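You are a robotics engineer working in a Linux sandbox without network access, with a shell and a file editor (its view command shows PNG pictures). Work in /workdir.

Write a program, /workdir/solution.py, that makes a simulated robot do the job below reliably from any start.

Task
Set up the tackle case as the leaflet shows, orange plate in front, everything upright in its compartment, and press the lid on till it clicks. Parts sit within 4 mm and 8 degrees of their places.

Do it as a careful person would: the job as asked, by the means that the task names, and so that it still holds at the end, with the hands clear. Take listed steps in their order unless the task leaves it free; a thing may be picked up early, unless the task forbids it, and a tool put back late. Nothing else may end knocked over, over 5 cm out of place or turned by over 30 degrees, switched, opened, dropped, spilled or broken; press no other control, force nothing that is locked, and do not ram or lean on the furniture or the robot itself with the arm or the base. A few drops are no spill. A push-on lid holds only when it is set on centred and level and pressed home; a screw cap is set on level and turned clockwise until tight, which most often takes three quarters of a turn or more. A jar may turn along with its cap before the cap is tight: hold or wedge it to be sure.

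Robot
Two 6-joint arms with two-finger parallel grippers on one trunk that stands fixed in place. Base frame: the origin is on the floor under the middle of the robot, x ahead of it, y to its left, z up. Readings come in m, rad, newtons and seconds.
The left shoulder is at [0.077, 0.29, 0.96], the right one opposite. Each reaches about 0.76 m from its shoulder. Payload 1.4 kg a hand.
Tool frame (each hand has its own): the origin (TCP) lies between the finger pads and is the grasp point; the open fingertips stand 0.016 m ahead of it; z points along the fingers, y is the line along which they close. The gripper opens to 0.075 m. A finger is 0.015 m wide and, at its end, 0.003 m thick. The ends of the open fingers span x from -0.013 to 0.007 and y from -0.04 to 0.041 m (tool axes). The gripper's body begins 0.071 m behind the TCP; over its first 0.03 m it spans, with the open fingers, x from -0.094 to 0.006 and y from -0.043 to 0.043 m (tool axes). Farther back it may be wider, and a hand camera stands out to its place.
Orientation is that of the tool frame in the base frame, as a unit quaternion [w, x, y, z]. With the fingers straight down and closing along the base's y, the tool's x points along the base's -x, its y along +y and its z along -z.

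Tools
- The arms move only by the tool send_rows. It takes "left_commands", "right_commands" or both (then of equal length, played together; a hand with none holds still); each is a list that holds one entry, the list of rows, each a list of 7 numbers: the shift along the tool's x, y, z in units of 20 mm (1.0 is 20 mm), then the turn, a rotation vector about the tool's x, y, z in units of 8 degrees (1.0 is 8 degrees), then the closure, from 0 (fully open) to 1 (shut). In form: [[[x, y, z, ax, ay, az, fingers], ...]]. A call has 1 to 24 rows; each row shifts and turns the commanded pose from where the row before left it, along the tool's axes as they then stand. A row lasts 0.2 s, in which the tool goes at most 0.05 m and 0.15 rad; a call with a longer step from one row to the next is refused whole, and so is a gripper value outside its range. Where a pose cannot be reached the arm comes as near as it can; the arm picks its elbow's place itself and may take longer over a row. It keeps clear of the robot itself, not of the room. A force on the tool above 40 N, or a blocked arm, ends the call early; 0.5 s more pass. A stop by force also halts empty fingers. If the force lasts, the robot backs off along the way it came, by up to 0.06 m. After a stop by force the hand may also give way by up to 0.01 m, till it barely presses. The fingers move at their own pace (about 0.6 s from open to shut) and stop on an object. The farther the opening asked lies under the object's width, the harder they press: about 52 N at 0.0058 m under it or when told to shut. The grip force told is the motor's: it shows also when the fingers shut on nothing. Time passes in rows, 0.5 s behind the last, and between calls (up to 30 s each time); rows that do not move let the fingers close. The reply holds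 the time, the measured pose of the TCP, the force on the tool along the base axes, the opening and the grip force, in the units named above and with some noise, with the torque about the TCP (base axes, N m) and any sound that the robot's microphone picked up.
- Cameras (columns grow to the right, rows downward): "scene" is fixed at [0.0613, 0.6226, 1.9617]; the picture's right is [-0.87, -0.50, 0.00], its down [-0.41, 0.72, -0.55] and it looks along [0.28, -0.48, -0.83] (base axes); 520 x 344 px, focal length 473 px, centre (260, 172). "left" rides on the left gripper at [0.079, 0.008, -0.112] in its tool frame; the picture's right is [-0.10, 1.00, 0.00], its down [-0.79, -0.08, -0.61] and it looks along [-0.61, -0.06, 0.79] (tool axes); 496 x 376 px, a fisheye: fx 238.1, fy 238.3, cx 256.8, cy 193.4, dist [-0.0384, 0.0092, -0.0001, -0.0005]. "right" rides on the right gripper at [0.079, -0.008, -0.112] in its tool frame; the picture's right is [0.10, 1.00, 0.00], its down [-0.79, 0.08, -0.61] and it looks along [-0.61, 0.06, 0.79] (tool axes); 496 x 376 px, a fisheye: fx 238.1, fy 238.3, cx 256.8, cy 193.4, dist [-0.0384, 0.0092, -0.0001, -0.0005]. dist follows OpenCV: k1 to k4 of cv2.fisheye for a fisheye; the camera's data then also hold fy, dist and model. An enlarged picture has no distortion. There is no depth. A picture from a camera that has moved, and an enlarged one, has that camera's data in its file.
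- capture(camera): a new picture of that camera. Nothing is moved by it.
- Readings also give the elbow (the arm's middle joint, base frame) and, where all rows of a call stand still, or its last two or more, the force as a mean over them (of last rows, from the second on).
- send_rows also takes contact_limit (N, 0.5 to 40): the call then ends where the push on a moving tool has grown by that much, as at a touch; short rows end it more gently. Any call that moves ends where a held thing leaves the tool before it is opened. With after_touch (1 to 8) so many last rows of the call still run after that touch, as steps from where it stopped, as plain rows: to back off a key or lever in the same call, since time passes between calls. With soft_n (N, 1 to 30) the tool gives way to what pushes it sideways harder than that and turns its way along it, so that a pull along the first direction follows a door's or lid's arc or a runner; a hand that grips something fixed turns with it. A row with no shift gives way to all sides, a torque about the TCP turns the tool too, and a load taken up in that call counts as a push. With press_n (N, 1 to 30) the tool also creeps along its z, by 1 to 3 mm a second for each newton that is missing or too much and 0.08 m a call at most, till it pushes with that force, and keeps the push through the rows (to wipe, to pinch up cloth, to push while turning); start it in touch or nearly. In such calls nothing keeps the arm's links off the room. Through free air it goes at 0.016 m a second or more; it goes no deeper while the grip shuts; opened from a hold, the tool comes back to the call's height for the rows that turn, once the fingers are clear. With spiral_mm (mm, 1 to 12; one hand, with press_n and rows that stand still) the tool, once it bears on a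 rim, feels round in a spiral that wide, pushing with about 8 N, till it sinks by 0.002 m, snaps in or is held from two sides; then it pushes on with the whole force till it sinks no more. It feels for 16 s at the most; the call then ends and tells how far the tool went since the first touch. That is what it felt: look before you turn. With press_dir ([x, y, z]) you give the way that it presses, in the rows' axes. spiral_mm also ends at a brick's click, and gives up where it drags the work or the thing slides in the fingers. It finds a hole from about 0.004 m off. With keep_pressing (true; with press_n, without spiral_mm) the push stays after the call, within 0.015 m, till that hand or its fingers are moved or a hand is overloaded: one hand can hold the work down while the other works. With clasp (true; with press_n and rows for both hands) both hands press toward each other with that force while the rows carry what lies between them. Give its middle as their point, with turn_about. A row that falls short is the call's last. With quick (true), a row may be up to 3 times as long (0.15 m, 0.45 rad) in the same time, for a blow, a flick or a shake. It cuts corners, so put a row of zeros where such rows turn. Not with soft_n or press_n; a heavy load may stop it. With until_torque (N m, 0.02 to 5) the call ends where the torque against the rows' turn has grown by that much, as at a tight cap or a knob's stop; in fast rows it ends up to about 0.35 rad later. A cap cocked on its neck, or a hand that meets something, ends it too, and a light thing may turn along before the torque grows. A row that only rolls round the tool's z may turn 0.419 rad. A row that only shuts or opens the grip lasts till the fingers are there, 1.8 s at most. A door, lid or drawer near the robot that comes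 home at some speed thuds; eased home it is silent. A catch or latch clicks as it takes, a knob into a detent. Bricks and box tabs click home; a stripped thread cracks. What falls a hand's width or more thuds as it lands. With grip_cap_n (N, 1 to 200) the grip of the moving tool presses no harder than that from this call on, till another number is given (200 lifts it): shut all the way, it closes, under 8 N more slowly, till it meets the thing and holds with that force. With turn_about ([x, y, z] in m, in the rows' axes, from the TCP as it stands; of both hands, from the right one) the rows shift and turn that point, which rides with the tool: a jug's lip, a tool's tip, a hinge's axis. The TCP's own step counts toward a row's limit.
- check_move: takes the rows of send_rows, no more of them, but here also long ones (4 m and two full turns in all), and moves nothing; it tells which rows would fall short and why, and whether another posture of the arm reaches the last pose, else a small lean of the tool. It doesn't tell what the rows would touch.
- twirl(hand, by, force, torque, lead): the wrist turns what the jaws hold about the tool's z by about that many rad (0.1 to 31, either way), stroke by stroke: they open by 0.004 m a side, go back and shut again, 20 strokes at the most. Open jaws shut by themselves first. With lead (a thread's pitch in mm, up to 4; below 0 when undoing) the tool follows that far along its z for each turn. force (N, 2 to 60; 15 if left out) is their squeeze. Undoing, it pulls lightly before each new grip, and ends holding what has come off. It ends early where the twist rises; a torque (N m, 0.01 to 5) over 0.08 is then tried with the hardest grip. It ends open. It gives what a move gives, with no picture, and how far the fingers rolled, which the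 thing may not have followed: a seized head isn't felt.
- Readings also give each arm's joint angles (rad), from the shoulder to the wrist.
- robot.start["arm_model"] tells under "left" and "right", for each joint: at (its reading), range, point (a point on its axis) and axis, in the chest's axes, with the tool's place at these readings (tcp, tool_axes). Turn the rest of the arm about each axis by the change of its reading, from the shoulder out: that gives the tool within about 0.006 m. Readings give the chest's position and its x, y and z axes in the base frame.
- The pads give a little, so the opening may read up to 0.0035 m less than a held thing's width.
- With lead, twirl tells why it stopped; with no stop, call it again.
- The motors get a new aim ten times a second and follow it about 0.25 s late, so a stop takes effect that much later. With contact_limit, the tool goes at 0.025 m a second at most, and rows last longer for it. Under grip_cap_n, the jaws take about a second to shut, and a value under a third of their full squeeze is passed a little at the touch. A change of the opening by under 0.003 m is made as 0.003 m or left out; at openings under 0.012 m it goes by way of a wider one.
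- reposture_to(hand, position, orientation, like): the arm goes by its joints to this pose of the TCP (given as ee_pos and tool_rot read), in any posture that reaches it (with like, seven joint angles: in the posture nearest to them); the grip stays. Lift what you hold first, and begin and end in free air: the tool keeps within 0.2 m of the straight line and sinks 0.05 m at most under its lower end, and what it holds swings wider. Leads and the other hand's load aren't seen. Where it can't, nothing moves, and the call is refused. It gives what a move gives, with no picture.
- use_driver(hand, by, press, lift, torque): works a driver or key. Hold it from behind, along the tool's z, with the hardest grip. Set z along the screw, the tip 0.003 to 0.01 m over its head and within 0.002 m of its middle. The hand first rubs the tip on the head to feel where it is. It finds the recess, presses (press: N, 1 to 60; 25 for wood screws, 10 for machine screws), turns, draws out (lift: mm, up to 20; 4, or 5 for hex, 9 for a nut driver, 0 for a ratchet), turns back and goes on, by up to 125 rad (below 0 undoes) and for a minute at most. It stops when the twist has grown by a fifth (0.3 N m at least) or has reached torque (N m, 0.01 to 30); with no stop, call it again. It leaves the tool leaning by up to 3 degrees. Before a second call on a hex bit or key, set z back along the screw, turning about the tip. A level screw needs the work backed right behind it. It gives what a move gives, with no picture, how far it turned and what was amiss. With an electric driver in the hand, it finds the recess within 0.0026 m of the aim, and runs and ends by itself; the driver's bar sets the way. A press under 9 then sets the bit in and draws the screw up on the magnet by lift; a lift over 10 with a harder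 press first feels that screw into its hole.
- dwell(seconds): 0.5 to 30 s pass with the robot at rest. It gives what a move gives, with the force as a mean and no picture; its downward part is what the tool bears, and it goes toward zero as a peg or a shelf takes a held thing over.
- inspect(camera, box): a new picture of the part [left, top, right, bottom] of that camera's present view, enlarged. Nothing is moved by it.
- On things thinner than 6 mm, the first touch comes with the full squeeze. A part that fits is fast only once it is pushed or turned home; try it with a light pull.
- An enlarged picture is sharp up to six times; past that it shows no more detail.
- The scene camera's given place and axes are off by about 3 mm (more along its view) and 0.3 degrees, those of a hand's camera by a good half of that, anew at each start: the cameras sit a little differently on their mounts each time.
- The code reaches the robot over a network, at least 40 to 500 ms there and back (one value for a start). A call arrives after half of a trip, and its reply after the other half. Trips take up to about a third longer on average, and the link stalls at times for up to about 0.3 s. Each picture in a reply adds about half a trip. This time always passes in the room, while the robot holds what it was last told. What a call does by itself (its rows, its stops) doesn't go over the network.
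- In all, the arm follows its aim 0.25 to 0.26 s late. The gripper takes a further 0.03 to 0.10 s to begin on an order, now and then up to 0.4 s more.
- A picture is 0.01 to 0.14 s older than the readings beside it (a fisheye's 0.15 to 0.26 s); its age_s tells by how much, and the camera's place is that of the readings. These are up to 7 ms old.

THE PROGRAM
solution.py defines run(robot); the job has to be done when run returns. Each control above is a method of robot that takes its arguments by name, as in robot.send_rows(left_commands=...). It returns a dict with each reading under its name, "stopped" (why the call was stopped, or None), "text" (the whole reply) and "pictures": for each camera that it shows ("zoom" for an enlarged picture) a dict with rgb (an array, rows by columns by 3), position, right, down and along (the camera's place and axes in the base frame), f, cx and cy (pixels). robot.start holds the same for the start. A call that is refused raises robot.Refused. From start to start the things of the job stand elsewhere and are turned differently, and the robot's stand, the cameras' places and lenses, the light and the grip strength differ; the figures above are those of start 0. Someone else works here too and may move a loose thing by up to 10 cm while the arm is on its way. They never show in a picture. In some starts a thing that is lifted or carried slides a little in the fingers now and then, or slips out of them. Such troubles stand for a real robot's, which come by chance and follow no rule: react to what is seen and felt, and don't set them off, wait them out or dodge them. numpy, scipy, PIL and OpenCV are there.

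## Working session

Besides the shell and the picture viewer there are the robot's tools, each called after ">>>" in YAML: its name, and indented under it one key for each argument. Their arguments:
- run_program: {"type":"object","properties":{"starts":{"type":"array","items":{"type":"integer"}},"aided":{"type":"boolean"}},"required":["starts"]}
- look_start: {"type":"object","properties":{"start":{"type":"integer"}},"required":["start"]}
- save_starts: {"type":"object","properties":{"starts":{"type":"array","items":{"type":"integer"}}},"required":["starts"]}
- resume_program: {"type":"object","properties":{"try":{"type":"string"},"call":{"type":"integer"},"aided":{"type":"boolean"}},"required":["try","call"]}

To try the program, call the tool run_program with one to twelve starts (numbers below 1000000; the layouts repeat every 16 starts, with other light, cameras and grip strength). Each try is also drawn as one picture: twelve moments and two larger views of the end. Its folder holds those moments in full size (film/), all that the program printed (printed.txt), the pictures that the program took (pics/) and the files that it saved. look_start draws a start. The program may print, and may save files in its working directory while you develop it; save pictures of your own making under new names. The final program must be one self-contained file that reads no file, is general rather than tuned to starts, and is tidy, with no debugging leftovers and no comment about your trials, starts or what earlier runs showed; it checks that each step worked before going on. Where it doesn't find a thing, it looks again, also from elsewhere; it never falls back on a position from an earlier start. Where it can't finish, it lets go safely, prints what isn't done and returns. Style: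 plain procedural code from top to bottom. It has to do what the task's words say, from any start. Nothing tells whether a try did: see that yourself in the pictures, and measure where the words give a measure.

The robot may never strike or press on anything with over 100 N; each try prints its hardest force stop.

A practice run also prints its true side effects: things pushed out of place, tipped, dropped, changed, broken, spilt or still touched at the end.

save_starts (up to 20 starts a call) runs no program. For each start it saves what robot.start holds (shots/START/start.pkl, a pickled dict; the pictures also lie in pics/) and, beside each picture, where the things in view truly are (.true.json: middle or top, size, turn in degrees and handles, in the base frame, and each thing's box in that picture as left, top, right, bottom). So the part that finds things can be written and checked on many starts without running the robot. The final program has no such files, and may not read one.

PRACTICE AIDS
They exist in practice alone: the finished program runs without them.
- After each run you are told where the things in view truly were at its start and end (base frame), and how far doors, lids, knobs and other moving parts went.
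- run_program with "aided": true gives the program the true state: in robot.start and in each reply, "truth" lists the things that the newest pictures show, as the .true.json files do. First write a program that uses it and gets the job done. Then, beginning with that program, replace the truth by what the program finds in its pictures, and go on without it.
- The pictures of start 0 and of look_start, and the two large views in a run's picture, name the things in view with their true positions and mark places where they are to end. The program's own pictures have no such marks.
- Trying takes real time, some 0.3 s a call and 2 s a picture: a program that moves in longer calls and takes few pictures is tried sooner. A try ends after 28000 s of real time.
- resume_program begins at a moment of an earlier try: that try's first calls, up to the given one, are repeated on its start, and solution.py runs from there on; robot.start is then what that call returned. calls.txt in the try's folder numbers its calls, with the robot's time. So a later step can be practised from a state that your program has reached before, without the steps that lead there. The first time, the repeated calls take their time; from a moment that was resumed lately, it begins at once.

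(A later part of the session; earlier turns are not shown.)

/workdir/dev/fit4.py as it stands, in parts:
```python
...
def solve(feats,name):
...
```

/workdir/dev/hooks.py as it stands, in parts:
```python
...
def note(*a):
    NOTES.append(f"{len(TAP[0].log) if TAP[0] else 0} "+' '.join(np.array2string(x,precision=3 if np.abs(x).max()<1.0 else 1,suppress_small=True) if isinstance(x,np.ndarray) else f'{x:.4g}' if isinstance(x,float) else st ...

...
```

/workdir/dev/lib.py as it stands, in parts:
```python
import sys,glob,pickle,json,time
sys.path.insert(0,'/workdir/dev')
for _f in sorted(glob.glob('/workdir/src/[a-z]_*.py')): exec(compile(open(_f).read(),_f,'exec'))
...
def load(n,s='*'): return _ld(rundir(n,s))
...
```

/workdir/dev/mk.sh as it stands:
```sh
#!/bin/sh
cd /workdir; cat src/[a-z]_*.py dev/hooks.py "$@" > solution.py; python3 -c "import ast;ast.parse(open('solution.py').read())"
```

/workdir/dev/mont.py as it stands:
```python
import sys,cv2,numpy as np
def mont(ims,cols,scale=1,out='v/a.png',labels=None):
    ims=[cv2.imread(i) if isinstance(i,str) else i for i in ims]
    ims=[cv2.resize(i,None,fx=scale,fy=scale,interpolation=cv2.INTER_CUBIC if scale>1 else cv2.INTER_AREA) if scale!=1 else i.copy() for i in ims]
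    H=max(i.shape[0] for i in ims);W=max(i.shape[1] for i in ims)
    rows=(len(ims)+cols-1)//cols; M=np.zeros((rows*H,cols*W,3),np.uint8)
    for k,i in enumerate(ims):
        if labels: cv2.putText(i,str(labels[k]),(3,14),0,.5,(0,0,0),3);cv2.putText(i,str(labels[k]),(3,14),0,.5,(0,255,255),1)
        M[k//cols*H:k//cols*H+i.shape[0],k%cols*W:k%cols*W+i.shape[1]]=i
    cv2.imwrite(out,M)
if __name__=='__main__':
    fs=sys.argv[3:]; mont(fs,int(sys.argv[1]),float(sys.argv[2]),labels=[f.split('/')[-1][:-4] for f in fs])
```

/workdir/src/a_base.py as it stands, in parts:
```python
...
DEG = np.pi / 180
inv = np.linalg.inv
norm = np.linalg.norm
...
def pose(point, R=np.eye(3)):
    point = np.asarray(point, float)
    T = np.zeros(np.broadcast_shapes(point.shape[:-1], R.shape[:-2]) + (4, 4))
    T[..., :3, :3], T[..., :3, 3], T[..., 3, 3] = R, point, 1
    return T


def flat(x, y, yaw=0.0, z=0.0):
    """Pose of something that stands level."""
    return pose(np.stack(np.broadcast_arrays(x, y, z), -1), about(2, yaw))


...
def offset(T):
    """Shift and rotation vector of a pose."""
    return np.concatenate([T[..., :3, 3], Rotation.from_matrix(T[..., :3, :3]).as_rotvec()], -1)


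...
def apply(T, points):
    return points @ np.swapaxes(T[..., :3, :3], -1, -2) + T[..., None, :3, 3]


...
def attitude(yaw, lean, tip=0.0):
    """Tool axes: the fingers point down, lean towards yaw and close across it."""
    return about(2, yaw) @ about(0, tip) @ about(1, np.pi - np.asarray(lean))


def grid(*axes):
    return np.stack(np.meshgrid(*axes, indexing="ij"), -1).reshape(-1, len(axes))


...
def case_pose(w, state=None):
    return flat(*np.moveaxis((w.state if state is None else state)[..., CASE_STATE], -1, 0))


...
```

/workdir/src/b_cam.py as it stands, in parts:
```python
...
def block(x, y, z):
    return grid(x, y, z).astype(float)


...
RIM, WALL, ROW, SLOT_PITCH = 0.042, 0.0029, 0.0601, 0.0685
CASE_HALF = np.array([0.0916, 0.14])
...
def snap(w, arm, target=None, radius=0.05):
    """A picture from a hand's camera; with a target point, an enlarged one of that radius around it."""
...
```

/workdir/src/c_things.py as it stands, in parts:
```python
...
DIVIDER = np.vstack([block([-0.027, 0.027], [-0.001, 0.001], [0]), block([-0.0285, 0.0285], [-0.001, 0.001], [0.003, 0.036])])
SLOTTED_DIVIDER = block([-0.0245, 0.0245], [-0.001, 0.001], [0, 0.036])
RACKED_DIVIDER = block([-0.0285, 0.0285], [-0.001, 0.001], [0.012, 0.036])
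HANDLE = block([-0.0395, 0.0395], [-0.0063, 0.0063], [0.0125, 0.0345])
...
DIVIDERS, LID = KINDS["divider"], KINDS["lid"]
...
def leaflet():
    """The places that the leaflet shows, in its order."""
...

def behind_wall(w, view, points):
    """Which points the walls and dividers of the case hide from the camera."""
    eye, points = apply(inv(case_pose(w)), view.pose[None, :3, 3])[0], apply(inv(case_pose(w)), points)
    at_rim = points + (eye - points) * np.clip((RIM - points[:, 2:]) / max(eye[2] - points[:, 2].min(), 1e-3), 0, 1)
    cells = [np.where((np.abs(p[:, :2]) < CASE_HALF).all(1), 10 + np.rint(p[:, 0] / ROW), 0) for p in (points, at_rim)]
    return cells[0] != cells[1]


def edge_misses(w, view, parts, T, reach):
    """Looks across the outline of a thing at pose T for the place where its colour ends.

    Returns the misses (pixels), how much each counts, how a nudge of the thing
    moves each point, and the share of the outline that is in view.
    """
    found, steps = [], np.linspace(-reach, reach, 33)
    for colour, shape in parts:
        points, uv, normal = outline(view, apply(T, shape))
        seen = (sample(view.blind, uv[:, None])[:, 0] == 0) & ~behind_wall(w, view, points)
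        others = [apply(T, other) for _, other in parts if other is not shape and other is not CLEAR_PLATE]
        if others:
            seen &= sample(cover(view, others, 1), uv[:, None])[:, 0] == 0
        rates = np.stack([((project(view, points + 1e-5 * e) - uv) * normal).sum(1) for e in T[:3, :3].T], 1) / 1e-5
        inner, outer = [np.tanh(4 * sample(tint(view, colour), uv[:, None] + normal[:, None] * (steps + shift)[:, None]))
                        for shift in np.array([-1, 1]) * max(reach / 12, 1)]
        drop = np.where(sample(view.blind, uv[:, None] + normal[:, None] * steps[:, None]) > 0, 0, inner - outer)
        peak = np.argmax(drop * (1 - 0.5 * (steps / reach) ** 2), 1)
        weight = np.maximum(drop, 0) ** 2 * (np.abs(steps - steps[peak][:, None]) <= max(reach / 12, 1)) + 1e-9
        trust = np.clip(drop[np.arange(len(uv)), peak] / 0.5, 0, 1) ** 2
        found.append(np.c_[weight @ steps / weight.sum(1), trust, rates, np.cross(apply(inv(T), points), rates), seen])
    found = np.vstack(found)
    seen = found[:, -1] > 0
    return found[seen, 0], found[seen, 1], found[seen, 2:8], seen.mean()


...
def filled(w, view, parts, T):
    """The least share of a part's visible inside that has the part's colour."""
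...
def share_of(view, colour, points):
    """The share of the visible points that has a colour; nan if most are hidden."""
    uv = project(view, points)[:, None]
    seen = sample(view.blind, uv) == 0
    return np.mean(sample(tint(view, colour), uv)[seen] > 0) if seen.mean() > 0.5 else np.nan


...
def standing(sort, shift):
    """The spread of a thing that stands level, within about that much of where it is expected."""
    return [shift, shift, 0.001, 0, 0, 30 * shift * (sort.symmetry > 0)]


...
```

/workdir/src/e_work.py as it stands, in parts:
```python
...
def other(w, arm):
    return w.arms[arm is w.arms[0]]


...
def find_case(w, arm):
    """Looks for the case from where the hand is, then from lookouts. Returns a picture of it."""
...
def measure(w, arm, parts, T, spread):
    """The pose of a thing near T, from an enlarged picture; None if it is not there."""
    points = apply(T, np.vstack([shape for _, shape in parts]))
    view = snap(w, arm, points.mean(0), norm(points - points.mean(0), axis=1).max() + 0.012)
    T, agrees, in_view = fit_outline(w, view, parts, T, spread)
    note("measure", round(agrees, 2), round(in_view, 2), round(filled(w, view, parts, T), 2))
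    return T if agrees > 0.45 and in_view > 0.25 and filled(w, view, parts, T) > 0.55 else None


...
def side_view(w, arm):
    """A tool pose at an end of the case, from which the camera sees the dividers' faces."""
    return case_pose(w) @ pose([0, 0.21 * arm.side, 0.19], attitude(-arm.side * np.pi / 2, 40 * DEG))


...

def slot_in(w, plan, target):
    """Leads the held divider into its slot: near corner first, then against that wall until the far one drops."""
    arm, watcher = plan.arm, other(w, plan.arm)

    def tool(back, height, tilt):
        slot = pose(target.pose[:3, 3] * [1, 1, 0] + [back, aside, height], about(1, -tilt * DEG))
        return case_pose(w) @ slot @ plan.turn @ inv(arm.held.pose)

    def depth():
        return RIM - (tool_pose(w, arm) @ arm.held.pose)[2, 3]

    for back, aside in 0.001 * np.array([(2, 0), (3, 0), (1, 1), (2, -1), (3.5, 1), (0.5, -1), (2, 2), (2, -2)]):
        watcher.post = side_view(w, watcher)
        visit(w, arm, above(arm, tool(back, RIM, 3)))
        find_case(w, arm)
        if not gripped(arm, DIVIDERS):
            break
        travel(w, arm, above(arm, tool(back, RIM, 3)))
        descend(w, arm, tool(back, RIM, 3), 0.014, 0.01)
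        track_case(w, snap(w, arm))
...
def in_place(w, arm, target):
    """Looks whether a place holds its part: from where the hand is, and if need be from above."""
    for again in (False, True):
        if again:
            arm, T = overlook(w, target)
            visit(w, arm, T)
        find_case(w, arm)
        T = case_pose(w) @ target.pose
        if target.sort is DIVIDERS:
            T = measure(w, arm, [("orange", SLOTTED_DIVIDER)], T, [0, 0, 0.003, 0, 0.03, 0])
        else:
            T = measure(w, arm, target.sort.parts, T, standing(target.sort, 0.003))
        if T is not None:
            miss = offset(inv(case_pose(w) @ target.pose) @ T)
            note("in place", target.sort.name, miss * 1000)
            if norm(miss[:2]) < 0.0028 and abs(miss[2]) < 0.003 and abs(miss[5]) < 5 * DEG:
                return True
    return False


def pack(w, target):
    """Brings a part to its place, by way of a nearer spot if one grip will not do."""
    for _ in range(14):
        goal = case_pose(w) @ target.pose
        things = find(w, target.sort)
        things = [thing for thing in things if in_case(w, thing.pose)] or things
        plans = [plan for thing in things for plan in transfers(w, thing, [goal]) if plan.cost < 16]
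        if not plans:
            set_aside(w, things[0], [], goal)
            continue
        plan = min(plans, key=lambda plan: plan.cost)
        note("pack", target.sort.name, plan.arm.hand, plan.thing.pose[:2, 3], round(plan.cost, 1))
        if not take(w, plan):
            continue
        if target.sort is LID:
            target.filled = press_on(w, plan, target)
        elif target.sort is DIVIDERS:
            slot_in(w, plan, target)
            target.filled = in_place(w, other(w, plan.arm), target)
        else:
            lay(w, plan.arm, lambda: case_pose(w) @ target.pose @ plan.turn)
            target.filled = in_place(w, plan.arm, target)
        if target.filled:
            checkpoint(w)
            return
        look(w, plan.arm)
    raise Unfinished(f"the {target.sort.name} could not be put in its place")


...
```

View /workdir/v/a.png

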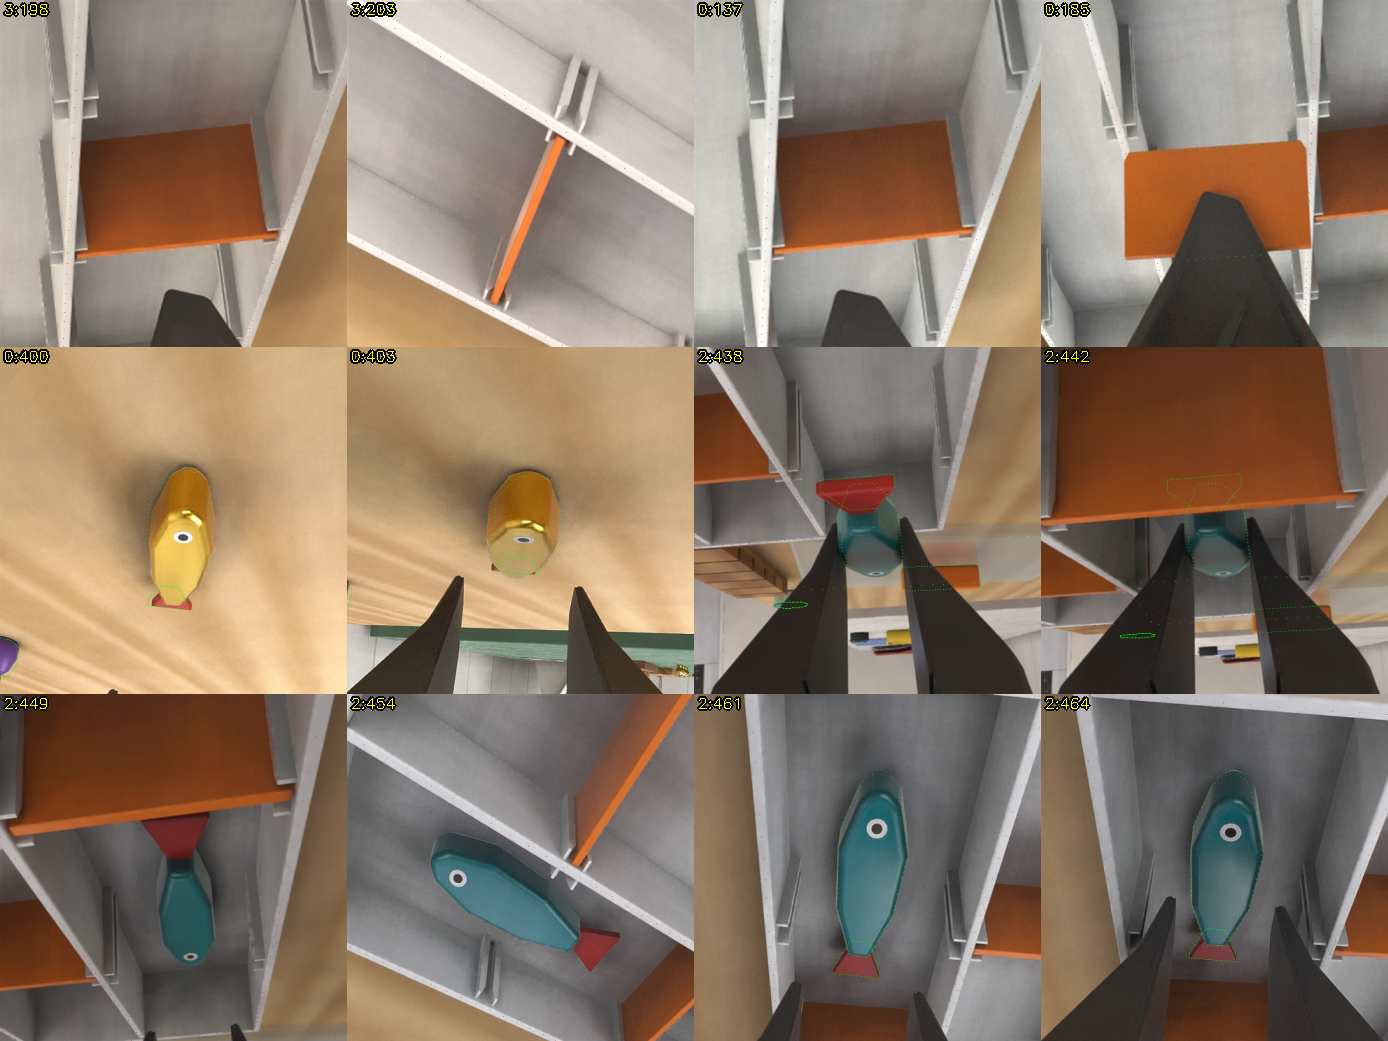

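```bash
cd /workdir; cat > dev/t.py <<'E'
from lib import *
st,log=load(29,2)
for i in (448,453):
    print(log[i][0],[ (t['name'],t['centre'],t['yaw'],t.get('size')) for t in log[i][2]['truth']])
print(log[453][2]['truth'][0])
print([t for t in log[-1][2]['truth'] if 'div' in t['name'] or 'case' in t['name']][:2])
E
python3 dev/t.py; cat start0/pics/000_scene.json | head -c 600
```

```text
inspect [('tackle case', [0.462, -0.004, 0.761], -88.0, [0.28, 0.189, 0.042]), ('divider', [0.461, 0.064, 0.762], -88.0, [0.002, 0.057, 0.036]), ('divider', [0.524, -0.003, 0.762], -88.0, [0.002, 0.057, 0.036]), ('divider', [0.403, -0.006, 0.762], -88.0, [0.002, 0.057, 0.036]), ('divider', [0.405, -0.075, 0.762], -88.0, [0.002, 0.057, 0.036]), ('divider', [0.401, 0.062, 0.762], -88.0, [0.002, 0.057, 0.036]), ('divider', [0.466, -0.073, 0.762], -88.0, [0.002, 0.057, 0.036]), ('gold jigging lure', [0.524, 0.066, 0.752], -91.0, [0.077, 0.022, 0.016]), ('teal jigging lure', [0.528, -0.069, 0.752], -90.0, [0.077, 0.022, 0.016]), ('green bait pot', [0.508, 0.334, 0.752], 43.0, [0.039, 0.039, 0.024]), ('blue line spool', [0.595, 0.35, 0.749], -36.0, [0.046, 0.046, 0.019]), ('black bait pot', [0.42, 0.314, 0.752], 3.0, [0.039, 0.039, 0.024]), ('red bobber', [0.357, 0.278, 0.757], 19.0, [0.027, 0.027, 0.035]), ('yellow bobber', [0.454, 0.216, 0.757], 148.0, [0.027, 0.027, 0.035]), ('pink depth weight', [0.773, 0.246, 0.755], -65.0, [0.026, 0.026, 0.03]), ('purple depth weight', [0.419, 0.429, 0.755], -90.0, [0.026, 0.026, 0.03])]
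inspect [('tackle case', [0.462, -0.004, 0.761], -88.0, [0.28, 0.189, 0.042]), ('divider', [0.461, 0.064, 0.762], -88.0, [0.002, 0.057, 0.036]), ('divider', [0.524, -0.003, 0.762], -88.0, [0.002, 0.057, 0.036]), ('divider', [0.403, -0.006, 0.762], -88.0, [0.002, 0.057, 0.036]), ('divider', [0.405, -0.075, 0.762], -88.0, [0.002, 0.057, 0.036]), ('divider', [0.401, 0.062, 0.762], -88.0, [0.002, 0.057, 0.036]), ('divider', [0.466, -0.073, 0.762], -88.0, [0.002, 0.057, 0.036]), ('gold jigging lure', [0.524, 0.066, 0.752], -91.0, [0.077, 0.022, 0.016]), ('teal jigging lure', [0.528, -0.069, 0.752], -90.0, [0.077, 0.022, 0.016]), ('green bait pot', [0.508, 0.334, 0.752], 43.0, [0.039, 0.039, 0.024]), ('blue line spool', [0.595, 0.35, 0.749], -36.0, [0.046, 0.046, 0.019]), ('black bait pot', [0.42, 0.314, 0.752], 3.0, [0.039, 0.039, 0.024]), ('red bobber', [0.357, 0.278, 0.757], 19.0, [0.027, 0.027, 0.035]), ('yellow bobber', [0.454, 0.216, 0.757], 148.0, [0.027, 0.027, 0.035]), ('pink depth weight', [0.773, 0.246, 0.755], -65.0, [0.026, 0.026, 0.03]), ('purple depth weight', [0.419, 0.429, 0.755], -90.0, [0.026, 0.026, 0.03])]
{'name': 'tackle case', 'centre': [0.462, -0.004, 0.761], 'size': [0.28, 0.189, 0.042], 'yaw': -88.0, 'tilt': 0, 'foot_top_z': [0.74, 0.782]}
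[{'name': 'tackle case', 'centre': [0.462, -0.004, 0.761], 'size': [0.28, 0.189, 0.042], 'yaw': -88.0, 'tilt': 0, 'foot_top_z': [0.74, 0.782]}, {'name': 'divider', 'centre': [0.461, 0.064, 0.762], 'size': [0.002, 0.057, 0.036], 'yaw': -88.0, 'tilt': 0, 'foot_top_z': [0.744, 0.78]}]
{"position": [0.0613, 0.6226, 1.9617], "right": [-0.8678, -0.497, 0.0], "down": [-0.4136, 0.7222, -0.5543], "along": [0.2755, -0.481, -0.8323], "f": 472.6, "cx": 260.0, "cy": 172.0, "age_s": 0.034}
```

```bash
cd /workdir; cat > dev/ed.py <<'E'
def sub(f,a,b,c=1):
    f='/workdir/'+f; s=open(f).read(); assert a in s,(f,a); open(f,'w').write(s.replace(a,b,c))
def between(f,a,b,new):
    f='/workdir/'+f; s=open(f).read(); i=s.index(a); j=s.index(b,i+1) if b else len(s); open(f,'w').write(s[:i]+new+s[j:])
E
python3 - <<'E'
import sys; sys.path.insert(0,'/workdir/dev')
from ed import *
between('src/c_things.py','def behind_wall','def edge_misses','''def compartment(w, points):
    """A number for the compartment in which each point of the case frame lies; 0 outside the case."""
    row = np.rint(points[:, 0] / ROW)
    number = 10 * (row + 2)
    for x, y in [each.pose[:2, 3] for each in w.places if each.filled and each.sort is DIVIDERS]:
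        number += (row == round(x / ROW)) & (points[:, 1] > y)
    return number * (np.abs(points[:, :2]) < CASE_HALF).all(1)


def behind_wall(w, view, points):
    """Which points the walls and dividers of the case hide from the camera."""
    eye, points = apply(inv(case_pose(w)), view.pose[None, :3, 3])[0], apply(inv(case_pose(w)), points)
    at_rim = points + (eye - points) * np.clip((RIM + 0.002 - points[:, 2:]) / max(eye[2] - points[:, 2].min(), 1e-3), 0, 1)
    return compartment(w, points) != compartment(w, at_rim)


''')
sub('src/c_things.py','''SLOTTED_DIVIDER = block([-0.0245, 0.0245], [-0.001, 0.001], [0, 0.036])
''','')
sub('src/e_work.py','and filled(w, view, parts, T) > 0.55 else None','and filled(w, view, parts, T) > 0.35 else None')
sub('src/e_work.py','[(2, 0), (3, 0), (1, 1), (2, -1), (3.5, 1), (0.5, -1), (2, 2), (2, -2)]','[(0, 0), (0, 0), (-1, -1), (0, 1), (-2, 0), (1.5, 0), (0, -2), (0, 2)]')
sub('src/e_work.py','pose([0, 0.21 * arm.side, 0.19], attitude(-arm.side * np.pi / 2, 40 * DEG))','pose([0, 0.21 * arm.side, 0.235], attitude(-arm.side * np.pi / 2, 40 * DEG))')
sub('src/e_work.py','''def slot_in(w''','''def seated(w, watcher, target):
    """Looks whether a slot holds its divider, and no higher than it should."""
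    view = find_case(w, watcher)
    T = case_pose(w) @ target.pose
    view = snap(w, watcher, T[:3, 3] + [0, 0, 0.025], 0.045)
    face, over = [share_of(view, "orange", apply(T, grid(np.linspace(-0.018, 0.018, 9), [-0.001 * watcher.side], heights)))
                  for heights in ([0.015, 0.025, 0.033], [0.039])]
    note("seated", face, over)
    return face > 0.7 and not over > 0.3


def slot_in(w''')
sub('src/e_work.py','''        T = case_pose(w) @ target.pose
        if target.sort is DIVIDERS:
            T = measure(w, arm, [("orange", SLOTTED_DIVIDER)], T, [0, 0, 0.003, 0, 0.03, 0])
        else:
            T = measure(w, arm, target.sort.parts, T, standing(target.sort, 0.003))
        if T is not None:
            miss = offset(inv(case_pose(w) @ target.pose) @ T)
            note("in place", target.sort.name, miss * 1000)
            if norm(miss[:2]) < 0.0028 and abs(miss[2]) < 0.003 and abs(miss[5]) < 5 * DEG:
                return True
    return False
''','''        T = measure(w, arm, target.sort.parts, case_pose(w) @ target.pose, standing(target.sort, 0.003))
        if T is not None:
            miss = offset(inv(case_pose(w) @ target.pose) @ T)
            note("in place", target.sort.name, miss * 1000, true_miss(target))
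            good = good or norm(miss[:2]) < 0.005 and abs(miss[2]) < 0.004 and abs(miss[5]) < 7 * DEG
    return good
''')
sub('src/e_work.py','''    for again in (False, True):
        if again:''','''    good = False
    for again in (False, True):
        if again:''')
sub('src/e_work.py','target.filled = in_place(w, other(w, plan.arm), target)','target.filled = seated(w, other(w, plan.arm), target)')
sub('src/e_work.py','    for _ in range(14):\n        goal','    for _ in range(8):\n        goal')
open('/workdir/dev/hooks.py','a').write('''
def true_case(truth):
    c=[t for t in truth if 'case' in t['name']]
    if not c: return None
    T=flat(*c[0]['centre'][:2],(c[0]['yaw']+90)*DEG)@pose([.0015,0,0]); P=np.array([p.pose[:2,3] for p in leaflet()[:6]])
    D=np.array([t['centre'][:2] for t in truth if t['name']=='divider' and t['centre'][2]<.764]).reshape(-1,2)
    if len(D)>2:
        L=apply(inv(T),np.c_[D,0*D[:,0]])[:,:2]; k=norm(L[:,None]-P,axis=2).argmin(1); P=P[k]
        A=np.zeros((len(D),2,3)); A[:,0,0]=A[:,1,1]=1; A[:,0,2]=-P[:,1]; A[:,1,2]=P[:,0]; A=A.reshape(-1,3)
        x=np.linalg.solve(A.T@A+np.diag([1,1,.005]),A.T@(L-P).ravel()); T=T@flat(*x)
    return T
def true_miss(target,truth=None):
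    truth=truth or TAP[0].truth; C=truth and true_case(truth)
    if C is None: return None
    G=C@target.pose; t=min((t for t in truth if target.sort.name.split()[-1] in t['name']),key=lambda t:norm(t['centre'][:2]-G[:2,3]),default=None)
    if t is None: return None
    o=offset(inv(G)@flat(*t['centre'][:2],t['yaw']*DEG)); return np.r_[o[:2]*1000,o[5]/DEG*(target.sort.symmetry>0),t['tilt']].round(1)
''')
E
dev/mk.sh
```

```text
(no output)
```

>>> run_program:
  starts: [0,2,3,8]
  aided: true

```text
start 0: the program ran to its end; ended at 1111 s after 627 calls; force stops 0; side effects: none; picture: runs/030_start0/film.png
truly, at the start (base frame, m): tackle case middle [0.569, -0.122, 0.761], turned -84.0 degrees; divider middle [0.369, -0.329, 0.766], turned -89.0 degrees; divider middle [0.37, -0.365, 0.766], turned -89.0 degrees; divider middle [0.37, -0.401, 0.766], turned -89.0 degrees; divider middle [0.371, -0.437, 0.766], turned -89.0 degrees; divider middle [0.371, -0.473, 0.766], turned -89.0 degrees; divider middle [0.372, -0.509, 0.766], turned -89.0 degrees; gold jigging lure middle [0.381, 0.325, 0.748], turned 135.0 degrees; teal jigging lure middle [0.329, -0.002, 0.748], turned -88.0 degrees; green bait pot middle [0.472, 0.097, 0.752], turned 74.0 degrees; blue line spool middle [0.506, 0.224, 0.749], turned 178.0 degrees; blue line spool middle [0.414, -0.159, 0.749], turned -84.0 degrees; black bait pot middle [0.435, 0.166, 0.752], turned -60.0 degrees; red bobber middle [0.326, -0.161, 0.757], turned -110.0 degrees; yellow bobber middle [0.612, 0.193, 0.757], turned 51.0 degrees; pink depth weight middle [0.636, 0.101, 0.755], turned 165.0 degrees
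truly, at the end (base frame, m): tackle case middle [0.482, -0.159, 0.761], turned -90.0 degrees; divider middle [0.422, -0.227, 0.762], turned -90.0 degrees; divider middle [0.422, -0.158, 0.762], turned -90.0 degrees; divider middle [0.544, -0.159, 0.762], turned -90.0 degrees; divider middle [0.423, -0.09, 0.762], turned -91.0 degrees; divider middle [0.484, -0.09, 0.762], turned -90.0 degrees; divider middle [0.483, -0.227, 0.762], turned -91.0 degrees; gold jigging lure middle [0.544, -0.09, 0.752], turned -92.0 degrees; teal jigging lure middle [0.545, -0.228, 0.752], turned -90.0 degrees; green bait pot middle [0.481, -0.055, 0.756], turned 30.0 degrees; blue line spool middle [0.48, -0.19, 0.753], turned 104.0 degrees; blue line spool middle [0.484, -0.13, 0.753], turned -100.0 degrees; black bait pot middle [0.488, -0.259, 0.756], turned -116.0 degrees; red bobber middle [0.326, -0.161, 0.757], turned -110.0 degrees; yellow bobber middle [0.612, 0.193, 0.757], turned 51.0 degrees; pink depth weight middle [0.636, 0.101, 0.755], turned 165.0 degrees
Not done: the black pot could not be put in its place

start 2: the program ran to its end; ended at 1223 s after 801 calls; force stops 0; side effects: none; picture: runs/030_start2/film.png
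truly, at the start (base frame, m): tackle case middle [0.616, 0.066, 0.761], turned 79.0 degrees; divider middle [0.382, -0.216, 0.766], turned -90.0 degrees; divider middle [0.381, -0.252, 0.766], turned -90.0 degrees; divider middle [0.381, -0.288, 0.766], turned -90.0 degrees; divider middle [0.381, -0.324, 0.766], turned -90.0 degrees; divider middle [0.38, -0.36, 0.766], turned -90.0 degrees; divider middle [0.38, -0.396, 0.766], turned -90.0 degrees; gold jigging lure middle [0.385, 0.223, 0.748], turned 55.0 degrees; teal jigging lure middle [0.596, 0.436, 0.748], turned 96.0 degrees; green bait pot middle [0.508, 0.334, 0.752], turned 43.0 degrees; blue line spool middle [0.595, 0.35, 0.749], turned -36.0 degrees; blue line spool middle [0.443, -0.081, 0.749], turned -113.0 degrees; black bait pot middle [0.42, 0.314, 0.752], turned 3.0 degrees; red bobber middle [0.397, 0.059, 0.757], turned -71.0 degrees; yellow bobber middle [0.454, 0.216, 0.757], turned 148.0 degrees; pink depth weight middle [0.773, 0.246, 0.755], turned -65.0 degrees
truly, at the end (base frame, m): tackle case middle [0.461, -0.005, 0.761], turned -88.0 degrees; divider middle [0.46, 0.064, 0.762], turned -88.0 degrees; divider middle [0.523, -0.003, 0.762], turned -88.0 degrees; divider middle [0.404, -0.075, 0.762], turned -88.0 degrees; divider middle [0.401, -0.007, 0.762], turned -88.0 degrees; divider middle [0.399, 0.062, 0.762], turned -88.0 degrees; divider middle [0.465, -0.074, 0.762], turned -88.0 degrees; gold jigging lure middle [0.522, 0.066, 0.752], turned -88.0 degrees; teal jigging lure middle [0.525, -0.071, 0.752], turned -90.0 degrees; green bait pot middle [0.453, 0.099, 0.756], turned 30.0 degrees; blue line spool middle [0.46, 0.027, 0.753], turned -46.0 degrees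; blue line spool middle [0.463, -0.037, 0.753], turned -135.0 degrees; black bait pot middle [0.461, -0.108, 0.756], turned -32.0 degrees; red bobber middle [0.396, 0.096, 0.761], turned -71.0 degrees; yellow bobber middle [0.399, 0.028, 0.761], turned 149.0 degrees; pink depth weight middle [0.409, -0.043, 0.759], turned -5.0 degrees

start 3: the program ran to its end; ended at 1142 s after 765 calls; force stops 1, the hardest at 40 N; side effects: none; picture: runs/030_start3/film.png
truly, at the start (base frame, m): tackle case middle [0.569, -0.124, 0.761], turned -87.0 degrees; divider middle [0.337, -0.305, 0.766], turned -76.0 degrees; divider middle [0.346, -0.34, 0.766], turned -76.0 degrees; divider middle [0.355, -0.375, 0.766], turned -76.0 degrees; divider middle [0.364, -0.41, 0.766], turned -76.0 degrees; divider middle [0.372, -0.445, 0.766], turned -76.0 degrees; divider middle [0.381, -0.48, 0.766], turned -76.0 degrees; gold jigging lure middle [0.404, -0.073, 0.748], turned 125.0 degrees; teal jigging lure middle [0.347, 0.108, 0.748], turned 177.0 degrees; green bait pot middle [0.424, 0.009, 0.752], turned -102.0 degrees; blue line spool middle [0.551, 0.256, 0.749], turned 94.0 degrees; blue line spool middle [0.412, -0.172, 0.749], turned -170.0 degrees; black bait pot middle [0.311, 0.184, 0.752], turned -89.0 degrees; red bobber middle [0.617, 0.09, 0.757], turned -150.0 degrees; yellow bobber middle [0.515, 0.127, 0.757], turned -99.0 degrees; pink depth weight middle [0.709, 0.181, 0.755], turned 81.0 degrees
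truly, at the end (base frame, m): tackle case middle [0.438, -0.123, 0.761], turned -88.0 degrees; divider middle [0.381, -0.193, 0.762], turned -88.0 degrees; divider middle [0.378, -0.125, 0.762], turned -88.0 degrees; divider middle [0.376, -0.056, 0.762], turned -88.0 degrees; divider middle [0.437, -0.055, 0.762], turned -88.0 degrees; divider middle [0.441, -0.192, 0.762], turned -88.0 degrees; divider middle [0.5, -0.121, 0.762], turned -88.0 degrees; gold jigging lure middle [0.493, -0.05, 0.752], turned -92.0 degrees; teal jigging lure middle [0.504, -0.191, 0.752], turned -89.0 degrees; green bait pot middle [0.432, -0.02, 0.756], turned -144.0 degrees; blue line spool middle [0.438, -0.093, 0.753], turned 96.0 degrees; blue line spool middle [0.44, -0.155, 0.753], turned 132.0 degrees; black bait pot middle [0.441, -0.226, 0.756], turned -146.0 degrees; red bobber middle [0.373, -0.021, 0.761], turned -133.0 degrees; yellow bobber middle [0.377, -0.09, 0.761], turned -82.0 degrees; pink depth weight middle [0.38, -0.164, 0.759], turned 8.0 degrees

start 8: the program ran to its end; ended at 772 s after 516 calls; force stops 0; side effects: none; picture: runs/030_start8/film.png
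truly, at the start (base frame, m): tackle case middle [0.574, 0.047, 0.761], turned -86.0 degrees; divider middle [0.423, -0.224, 0.766], turned -90.0 degrees; divider middle [0.423, -0.26, 0.766], turned -90.0 degrees; divider middle [0.422, -0.296, 0.766], turned -90.0 degrees; divider middle [0.422, -0.332, 0.766], turned -90.0 degrees; divider middle [0.422, -0.368, 0.766], turned -90.0 degrees; divider middle [0.422, -0.404, 0.766], turned -90.0 degrees; gold jigging lure middle [0.726, 0.476, 0.748], turned 139.0 degrees; teal jigging lure middle [0.387, 0.245, 0.748], turned 72.0 degrees; green bait pot middle [0.42, 0.076, 0.752], turned 112.0 degrees; blue line spool middle [0.699, 0.288, 0.749], turned 148.0 degrees; blue line spool middle [0.422, -0.069, 0.749], turned 157.0 degrees; black bait pot middle [0.503, 0.402, 0.752], turned -4.0 degrees; red bobber middle [0.445, -0.162, 0.757], turned -60.0 degrees; yellow bobber middle [0.427, 0.367, 0.757], turned -153.0 degrees; pink depth weight middle [0.716, 0.153, 0.755], turned 18.0 degrees
truly, at the end (base frame, m): tackle case middle [0.449, 0.024, 0.761], turned -89.0 degrees; divider middle [0.39, -0.045, 0.762], turned -90.0 degrees; divider middle [0.389, 0.024, 0.762], turned -90.0 degrees; divider middle [0.511, 0.025, 0.762], turned -90.0 degrees; divider middle [0.389, 0.092, 0.762], turned -90.0 degrees; divider middle [0.45, -0.045, 0.762], turned -89.0 degrees; divider middle [0.45, 0.092, 0.762], turned -89.0 degrees; gold jigging lure middle [0.507, 0.086, 0.752], turned -84.0 degrees; teal jigging lure middle [0.387, 0.245, 0.748], turned 72.0 degrees; green bait pot middle [0.39, 0.463, 0.752], turned 171.0 degrees; blue line spool middle [0.699, 0.288, 0.749], turned 148.0 degrees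; blue line spool middle [0.398, -0.498, 0.749], turned 97.0 degrees; black bait pot middle [0.503, 0.402, 0.752], turned -4.0 degrees; red bobber middle [0.445, -0.162, 0.757], turned -60.0 degrees; yellow bobber middle [0.427, 0.367, 0.757], turned -153.0 degrees; pink depth weight middle [0.716, 0.153, 0.755], turned 18.0 degrees
Not done: the gold lure could not be put in its place
```

```bash
cd /workdir; for s in 0 2 3 8; do echo == $s; grep -E "in place|laid|lid|TEXT|STOP|track" runs/030_start$s/notes.txt | awk '$1>300' | cut -c1-120 | sed 's/  */ /g; s/in place/ip/' | head -62; done | head -190
```

```text
== 0
322 laid [ 0.8 -1.3 -1.3 -0.5 -2.9 0.9]
346 laid [ 1.7 -2.2 -2.4 -11.4 -8.9 0.9]
376 laid [ 0.1 -0.3 -0.2 -4.8 -4.4 0.4]
382 ip gold lure [ -0.3 0.7 -1.6 0. -0. -28.6] [ 0.1 0.8 -0.9 0. ]
385 ip gold lure [ -1.6 0.7 -2.4 0. -0. -26.6] [ 0.1 0.8 -0.9 0. ]
408 laid [-0.5 1.3 0.2 3.7 3.5 0.6]
412 ip teal lure [ -1.2 1.2 -1.4 0. -0. -10.9] [-0.2 2.1 -1. 0. ]
415 ip teal lure [ -0.2 2.2 -1.2 -0. -0. -23.1] [-0.2 2.1 -1. 0. ]
438 laid [ 0.3 0.5 -1.5 -2.2 -0.1 -5.5]
442 ip green pot [-1.8 0.1 -0.6 -0. 0. -0. ] [-3.2 0.3 0. 0. ]
445 ip green pot [-2.7 0.9 -1.2 0. 0. -0. ] [-3.2 0.3 0. 0. ]
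468 laid [ 1.6 0.8 1.3 1.1 -3.3 -5.7]
472 ip spool [ 0.9 -3.8 0.7 0. 0. 0. ] [ 0.2 -3.8 -0. 0. ]
475 ip spool [ 0.8 -4.6 0.1 -0. 0. 0. ] [ 0.2 -3.8 -0. 0. ]
497 laid [-0.6 0. -1.1 -2.5 6.5 -1.7]
525 laid [-1.4 0. 0.9 -2.4 8.1 3.6]
529 ip spool [-2. 0.7 0.4 -0. 0. -0. ] [-2.7 0.6 0. 0. ]
532 ip spool [-2.6 0.4 0.3 -0. 0. 0. ] [-2.7 0.6 0. 0. ]
556 laid [-0.5 -0.7 2.8 -1. 5.3 -3.3]
560 ip black pot [ 6.5 2.7 -0.2 0. -0. -0. ] [ 5.5 3. -0. 0. ]
563 ip black pot [ 6.9 2.7 -2.1 0. -0. 0. ] [ 5.5 3. -0. 0. ]
== 2
422 laid [ 0.7 1. 0.9 4.1 -2.6 -1.4]
426 ip gold lure [ 0.6 0.3 -2.3 0. 0. -3.2] [-0.3 2.2 -0.1 0. ]
429 ip gold lure [ 0.1 2.4 -2.7 0. 0. -6.3] [-0.3 2.2 -0.1 0. ]
455 laid [ 0.4 1.3 1.5 5.2 -2.1 2. ]
459 ip teal lure [ 1.1 -0.4 -1. -0. 0. -39.2] [-0.3 0.2 -2.1 0. ]
464 ip teal lure [ -0.9 1.2 -1.5 -0. 0. -47.1] [-0.3 0.2 -2.1 0. ]
489 laid [-1.2 0.5 -1.1 3. 4.8 1.3]
493 ip green pot [-3.7 1.2 -0.8 -0. 0. -0. ] [-5.3 0.9 0. 0. ]
496 ip green pot [-4.3 0.9 -1.8 -0. -0. 0. ] [-5.3 0.9 0. 0. ]
519 laid [ 0.9 -0.3 -0.4 -2.4 -4.5 4.3]
523 ip spool [-0.658 -0.641 0.577 0. 0. 0. ] [-1.5 -1.1 -0. 0. ]
526 ip spool [-1. -0.4 -0.1 0. 0. -0. ] [-1.5 -1.1 -0. 0. ]
552 laid [ 1. 0.4 1.3 0.8 -0.2 -4.1]
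556 ip spool [ 0.839 0.182 0.444 -0. 0. 0. ] [-0.5 -0.1 -0. 0. ]
559 ip spool [ 0.329 -0.12 0.14 -0. 0. 0. ] [-0.5 -0.1 -0. 0. ]
584 laid [-0.4 0.3 0.3 -1.1 0.1 -1.4]
588 ip black pot [-2. -0.2 -0.9 0. -0. -0. ] [-4.6 0.2 -0. 0. ]
593 ip black pot [-4.4 -0.4 -1.3 0. 0. 0. ] [-4.6 0.2 -0. 0. ]
617 laid [ 0.6 -0.297 -0.244 0.009 0.916 -0.759]
621 ip red bobber [-0.725 -0.101 -0.02 -0. -0. -0. ] [-2.5 -0.3 -0. 0. ]
624 ip red bobber [-1.1 -0.1 -0.5 -0. -0. 0. ] [-2.5 -0.3 -0. 0. ]
647 laid [-0.2 0.2 0.8 3. 2.5 -2. ]
651 ip yellow bobber [-0.523 0.528 0.039 -0. -0. -0. ] [-2.8 0.7 0. 0. ]
654 ip yellow bobber [-1.2 0.7 -0.2 -0. -0. -0. ] [-2.8 0.7 0. 0. ]
676 laid [ 0.2 0.5 -0.3 6.3 -0.6 -8.2]
702 laid [ 1.2 -1.8 1. -6.6 -0.3 -2.5]
706 ip pink weight [ 4. -1.9 0.1 -0. 0. 0. ] [ 4.8 -2. -0. 0. ]
711 ip pink weight [ 5.4 -2.8 -0.4 -0. -0. -0. ] [ 4.8 -2. -0. 0. ]
737 laid [ 0.2 -0.3 -0.8 -2. 4.8 3.5]
741 ip purple weight [ 1.8 -0.2 -0.1 -0. 0. 0. ] [ 4.8 67. -0. 0. ]
746 pack lid right [ 0.579 -0.355] 0
757 STOP stopped in row 6 (right hand): the held thing left the tool; the commanded pose is now the measured one
767 pack lid right [ 0.57 -0.355] 0
788 track True
793 lid [-1.1 -0.8 -0.8 -2.8 -1.5 -0.5]
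794 TEXT heard: snap
== 3
379 laid [ 2. 2.7 -0.6 8.2 -7.6 0.2]
382 STOP stopped in row 3 (left hand): the force on the tool passed its limit at 40 N (the readings are from after the s
388 ip gold lure [ -0.2 -3.3 -2.3 0. 0. -59.9] [-1. -3.7 -3.1 0. ]
393 ip gold lure [ -3.1 -3.6 -1.9 0. -0. -63.1] [-1. -3.7 -3.1 0. ]
417 laid [ 0.4 -1.5 -2.5 -7.6 -1.6 2.7]
451 laid [-0.1 1.9 0.2 9.1 2.8 -3.8]
455 ip teal lure [-0.2 1.1 -1.6 0. -0. -9.9] [ 0.7 2.5 -0.9 0. ]
458 ip teal lure [ 1.2 2.1 -1.1 -0. -0. -21. ] [ 0.7 2.5 -0.9 0. ]
481 laid [-0.2 -0.1 -2. -0.2 1. 1.2]
485 ip green pot [-2.6 -0. -0.7 -0. 0. 0. ] [-4.5 -0.5 -0. 0. ]
488 ip green pot [-3.8 0.6 -1.1 0. 0. 0. ] [-4.5 -0.5 -0. 0. ]
513 laid [ 1.1 -1.7 1.7 -9. -4.1 2.3]
517 ip spool [ 0.9 -2. 0.4 0. 0. 0. ] [-0.1 -2.4 0. 0. ]
522 ip spool [ 0.1 -2.5 0.4 -0. 0. 0. ] [-0.1 -2.4 0. 0. ]
545 laid [ 1.7 0.7 0.7 3.4 -4.1 3. ]
549 ip spool [ 0.766 0.369 0.567 -0. 0. -0. ] [-0.2 0.7 0. 0. ]
552 ip spool [ 0.369 0.276 0.028 -0. 0. 0. ] [-0.2 0.7 0. 0. ]
576 laid [ 2.5 0.9 -0.2 5.8 -5.4 -0.4]
580 ip black pot [ 0.22 0.553 -0.899 0. -0. 0. ] [-1.4 1.1 -0. 0. ]
583 ip black pot [-0.7 0.4 -1.3 0. -0. 0. ] [-1.4 1.1 -0. 0. ]
619 laid [ 0. 0.5 0.3 -3.1 0.3 1. ]
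623 ip red bobber [ 1. 0.4 -0.6 -0. 0. -0. ] [-2.2 0.5 -0. 0. ]
628 ip red bobber [-1.2 1.4 -0.6 -0. -0. -0. ] [-2.2 0.5 -0. 0. ]
652 laid [0.4 0.4 0. 7.1 1. 3. ]
658 ip yellow bobber [-0.745 0.493 0.379 -0. 0. -0. ] [-0.5 0.4 -0. 0. ]
662 ip yellow bobber [ 0.113 0.745 -0.091 -0. -0. 0. ] [-0.5 0.4 -0. 0. ]
690 laid [ 0.5 0.5 0.3 -0.1 2.1 -3.6]
694 ip pink weight [ 0.5 -1.3 0.1 0. -0. -0. ] [-0.1 -4.8 0. 0. ]
699 ip pink weight [-0.8 -5.6 -0.2 -0. -0. -0. ] [-0.1 -4.8 0. 0. ]
723 laid [ 0.4 -0.9 -1.6 3.1 0.2 1.9]
727 ip purple weight [ 0.9 -1.9 -0.4 -0. -0. 0. ] [-0.1 64.2 0. 0. ]
731 pack lid right [ 0.552 -0.444] 0.1
753 track True
758 lid [-1.3 1.3 -0.8 2.5 4.2 0.8]
758 TEXT heard: snap
== 8
420 laid [ 1. -0.1 -0.4 0.9 -2.3 -5.1]
462 laid [-0.7 -0.6 -3.2 -2.7 -1.1 2.8]
466 ip gold lure [ 4.5 -3.6 -1.4 0. -0. 97.7] [ 7.3 -2.5 5.5 0. ]
470 ip gold lure [ 7.4 -1.7 -2.7 0. 0. 91.7] [ 7.3 -2.5 5.5 0. ]
```

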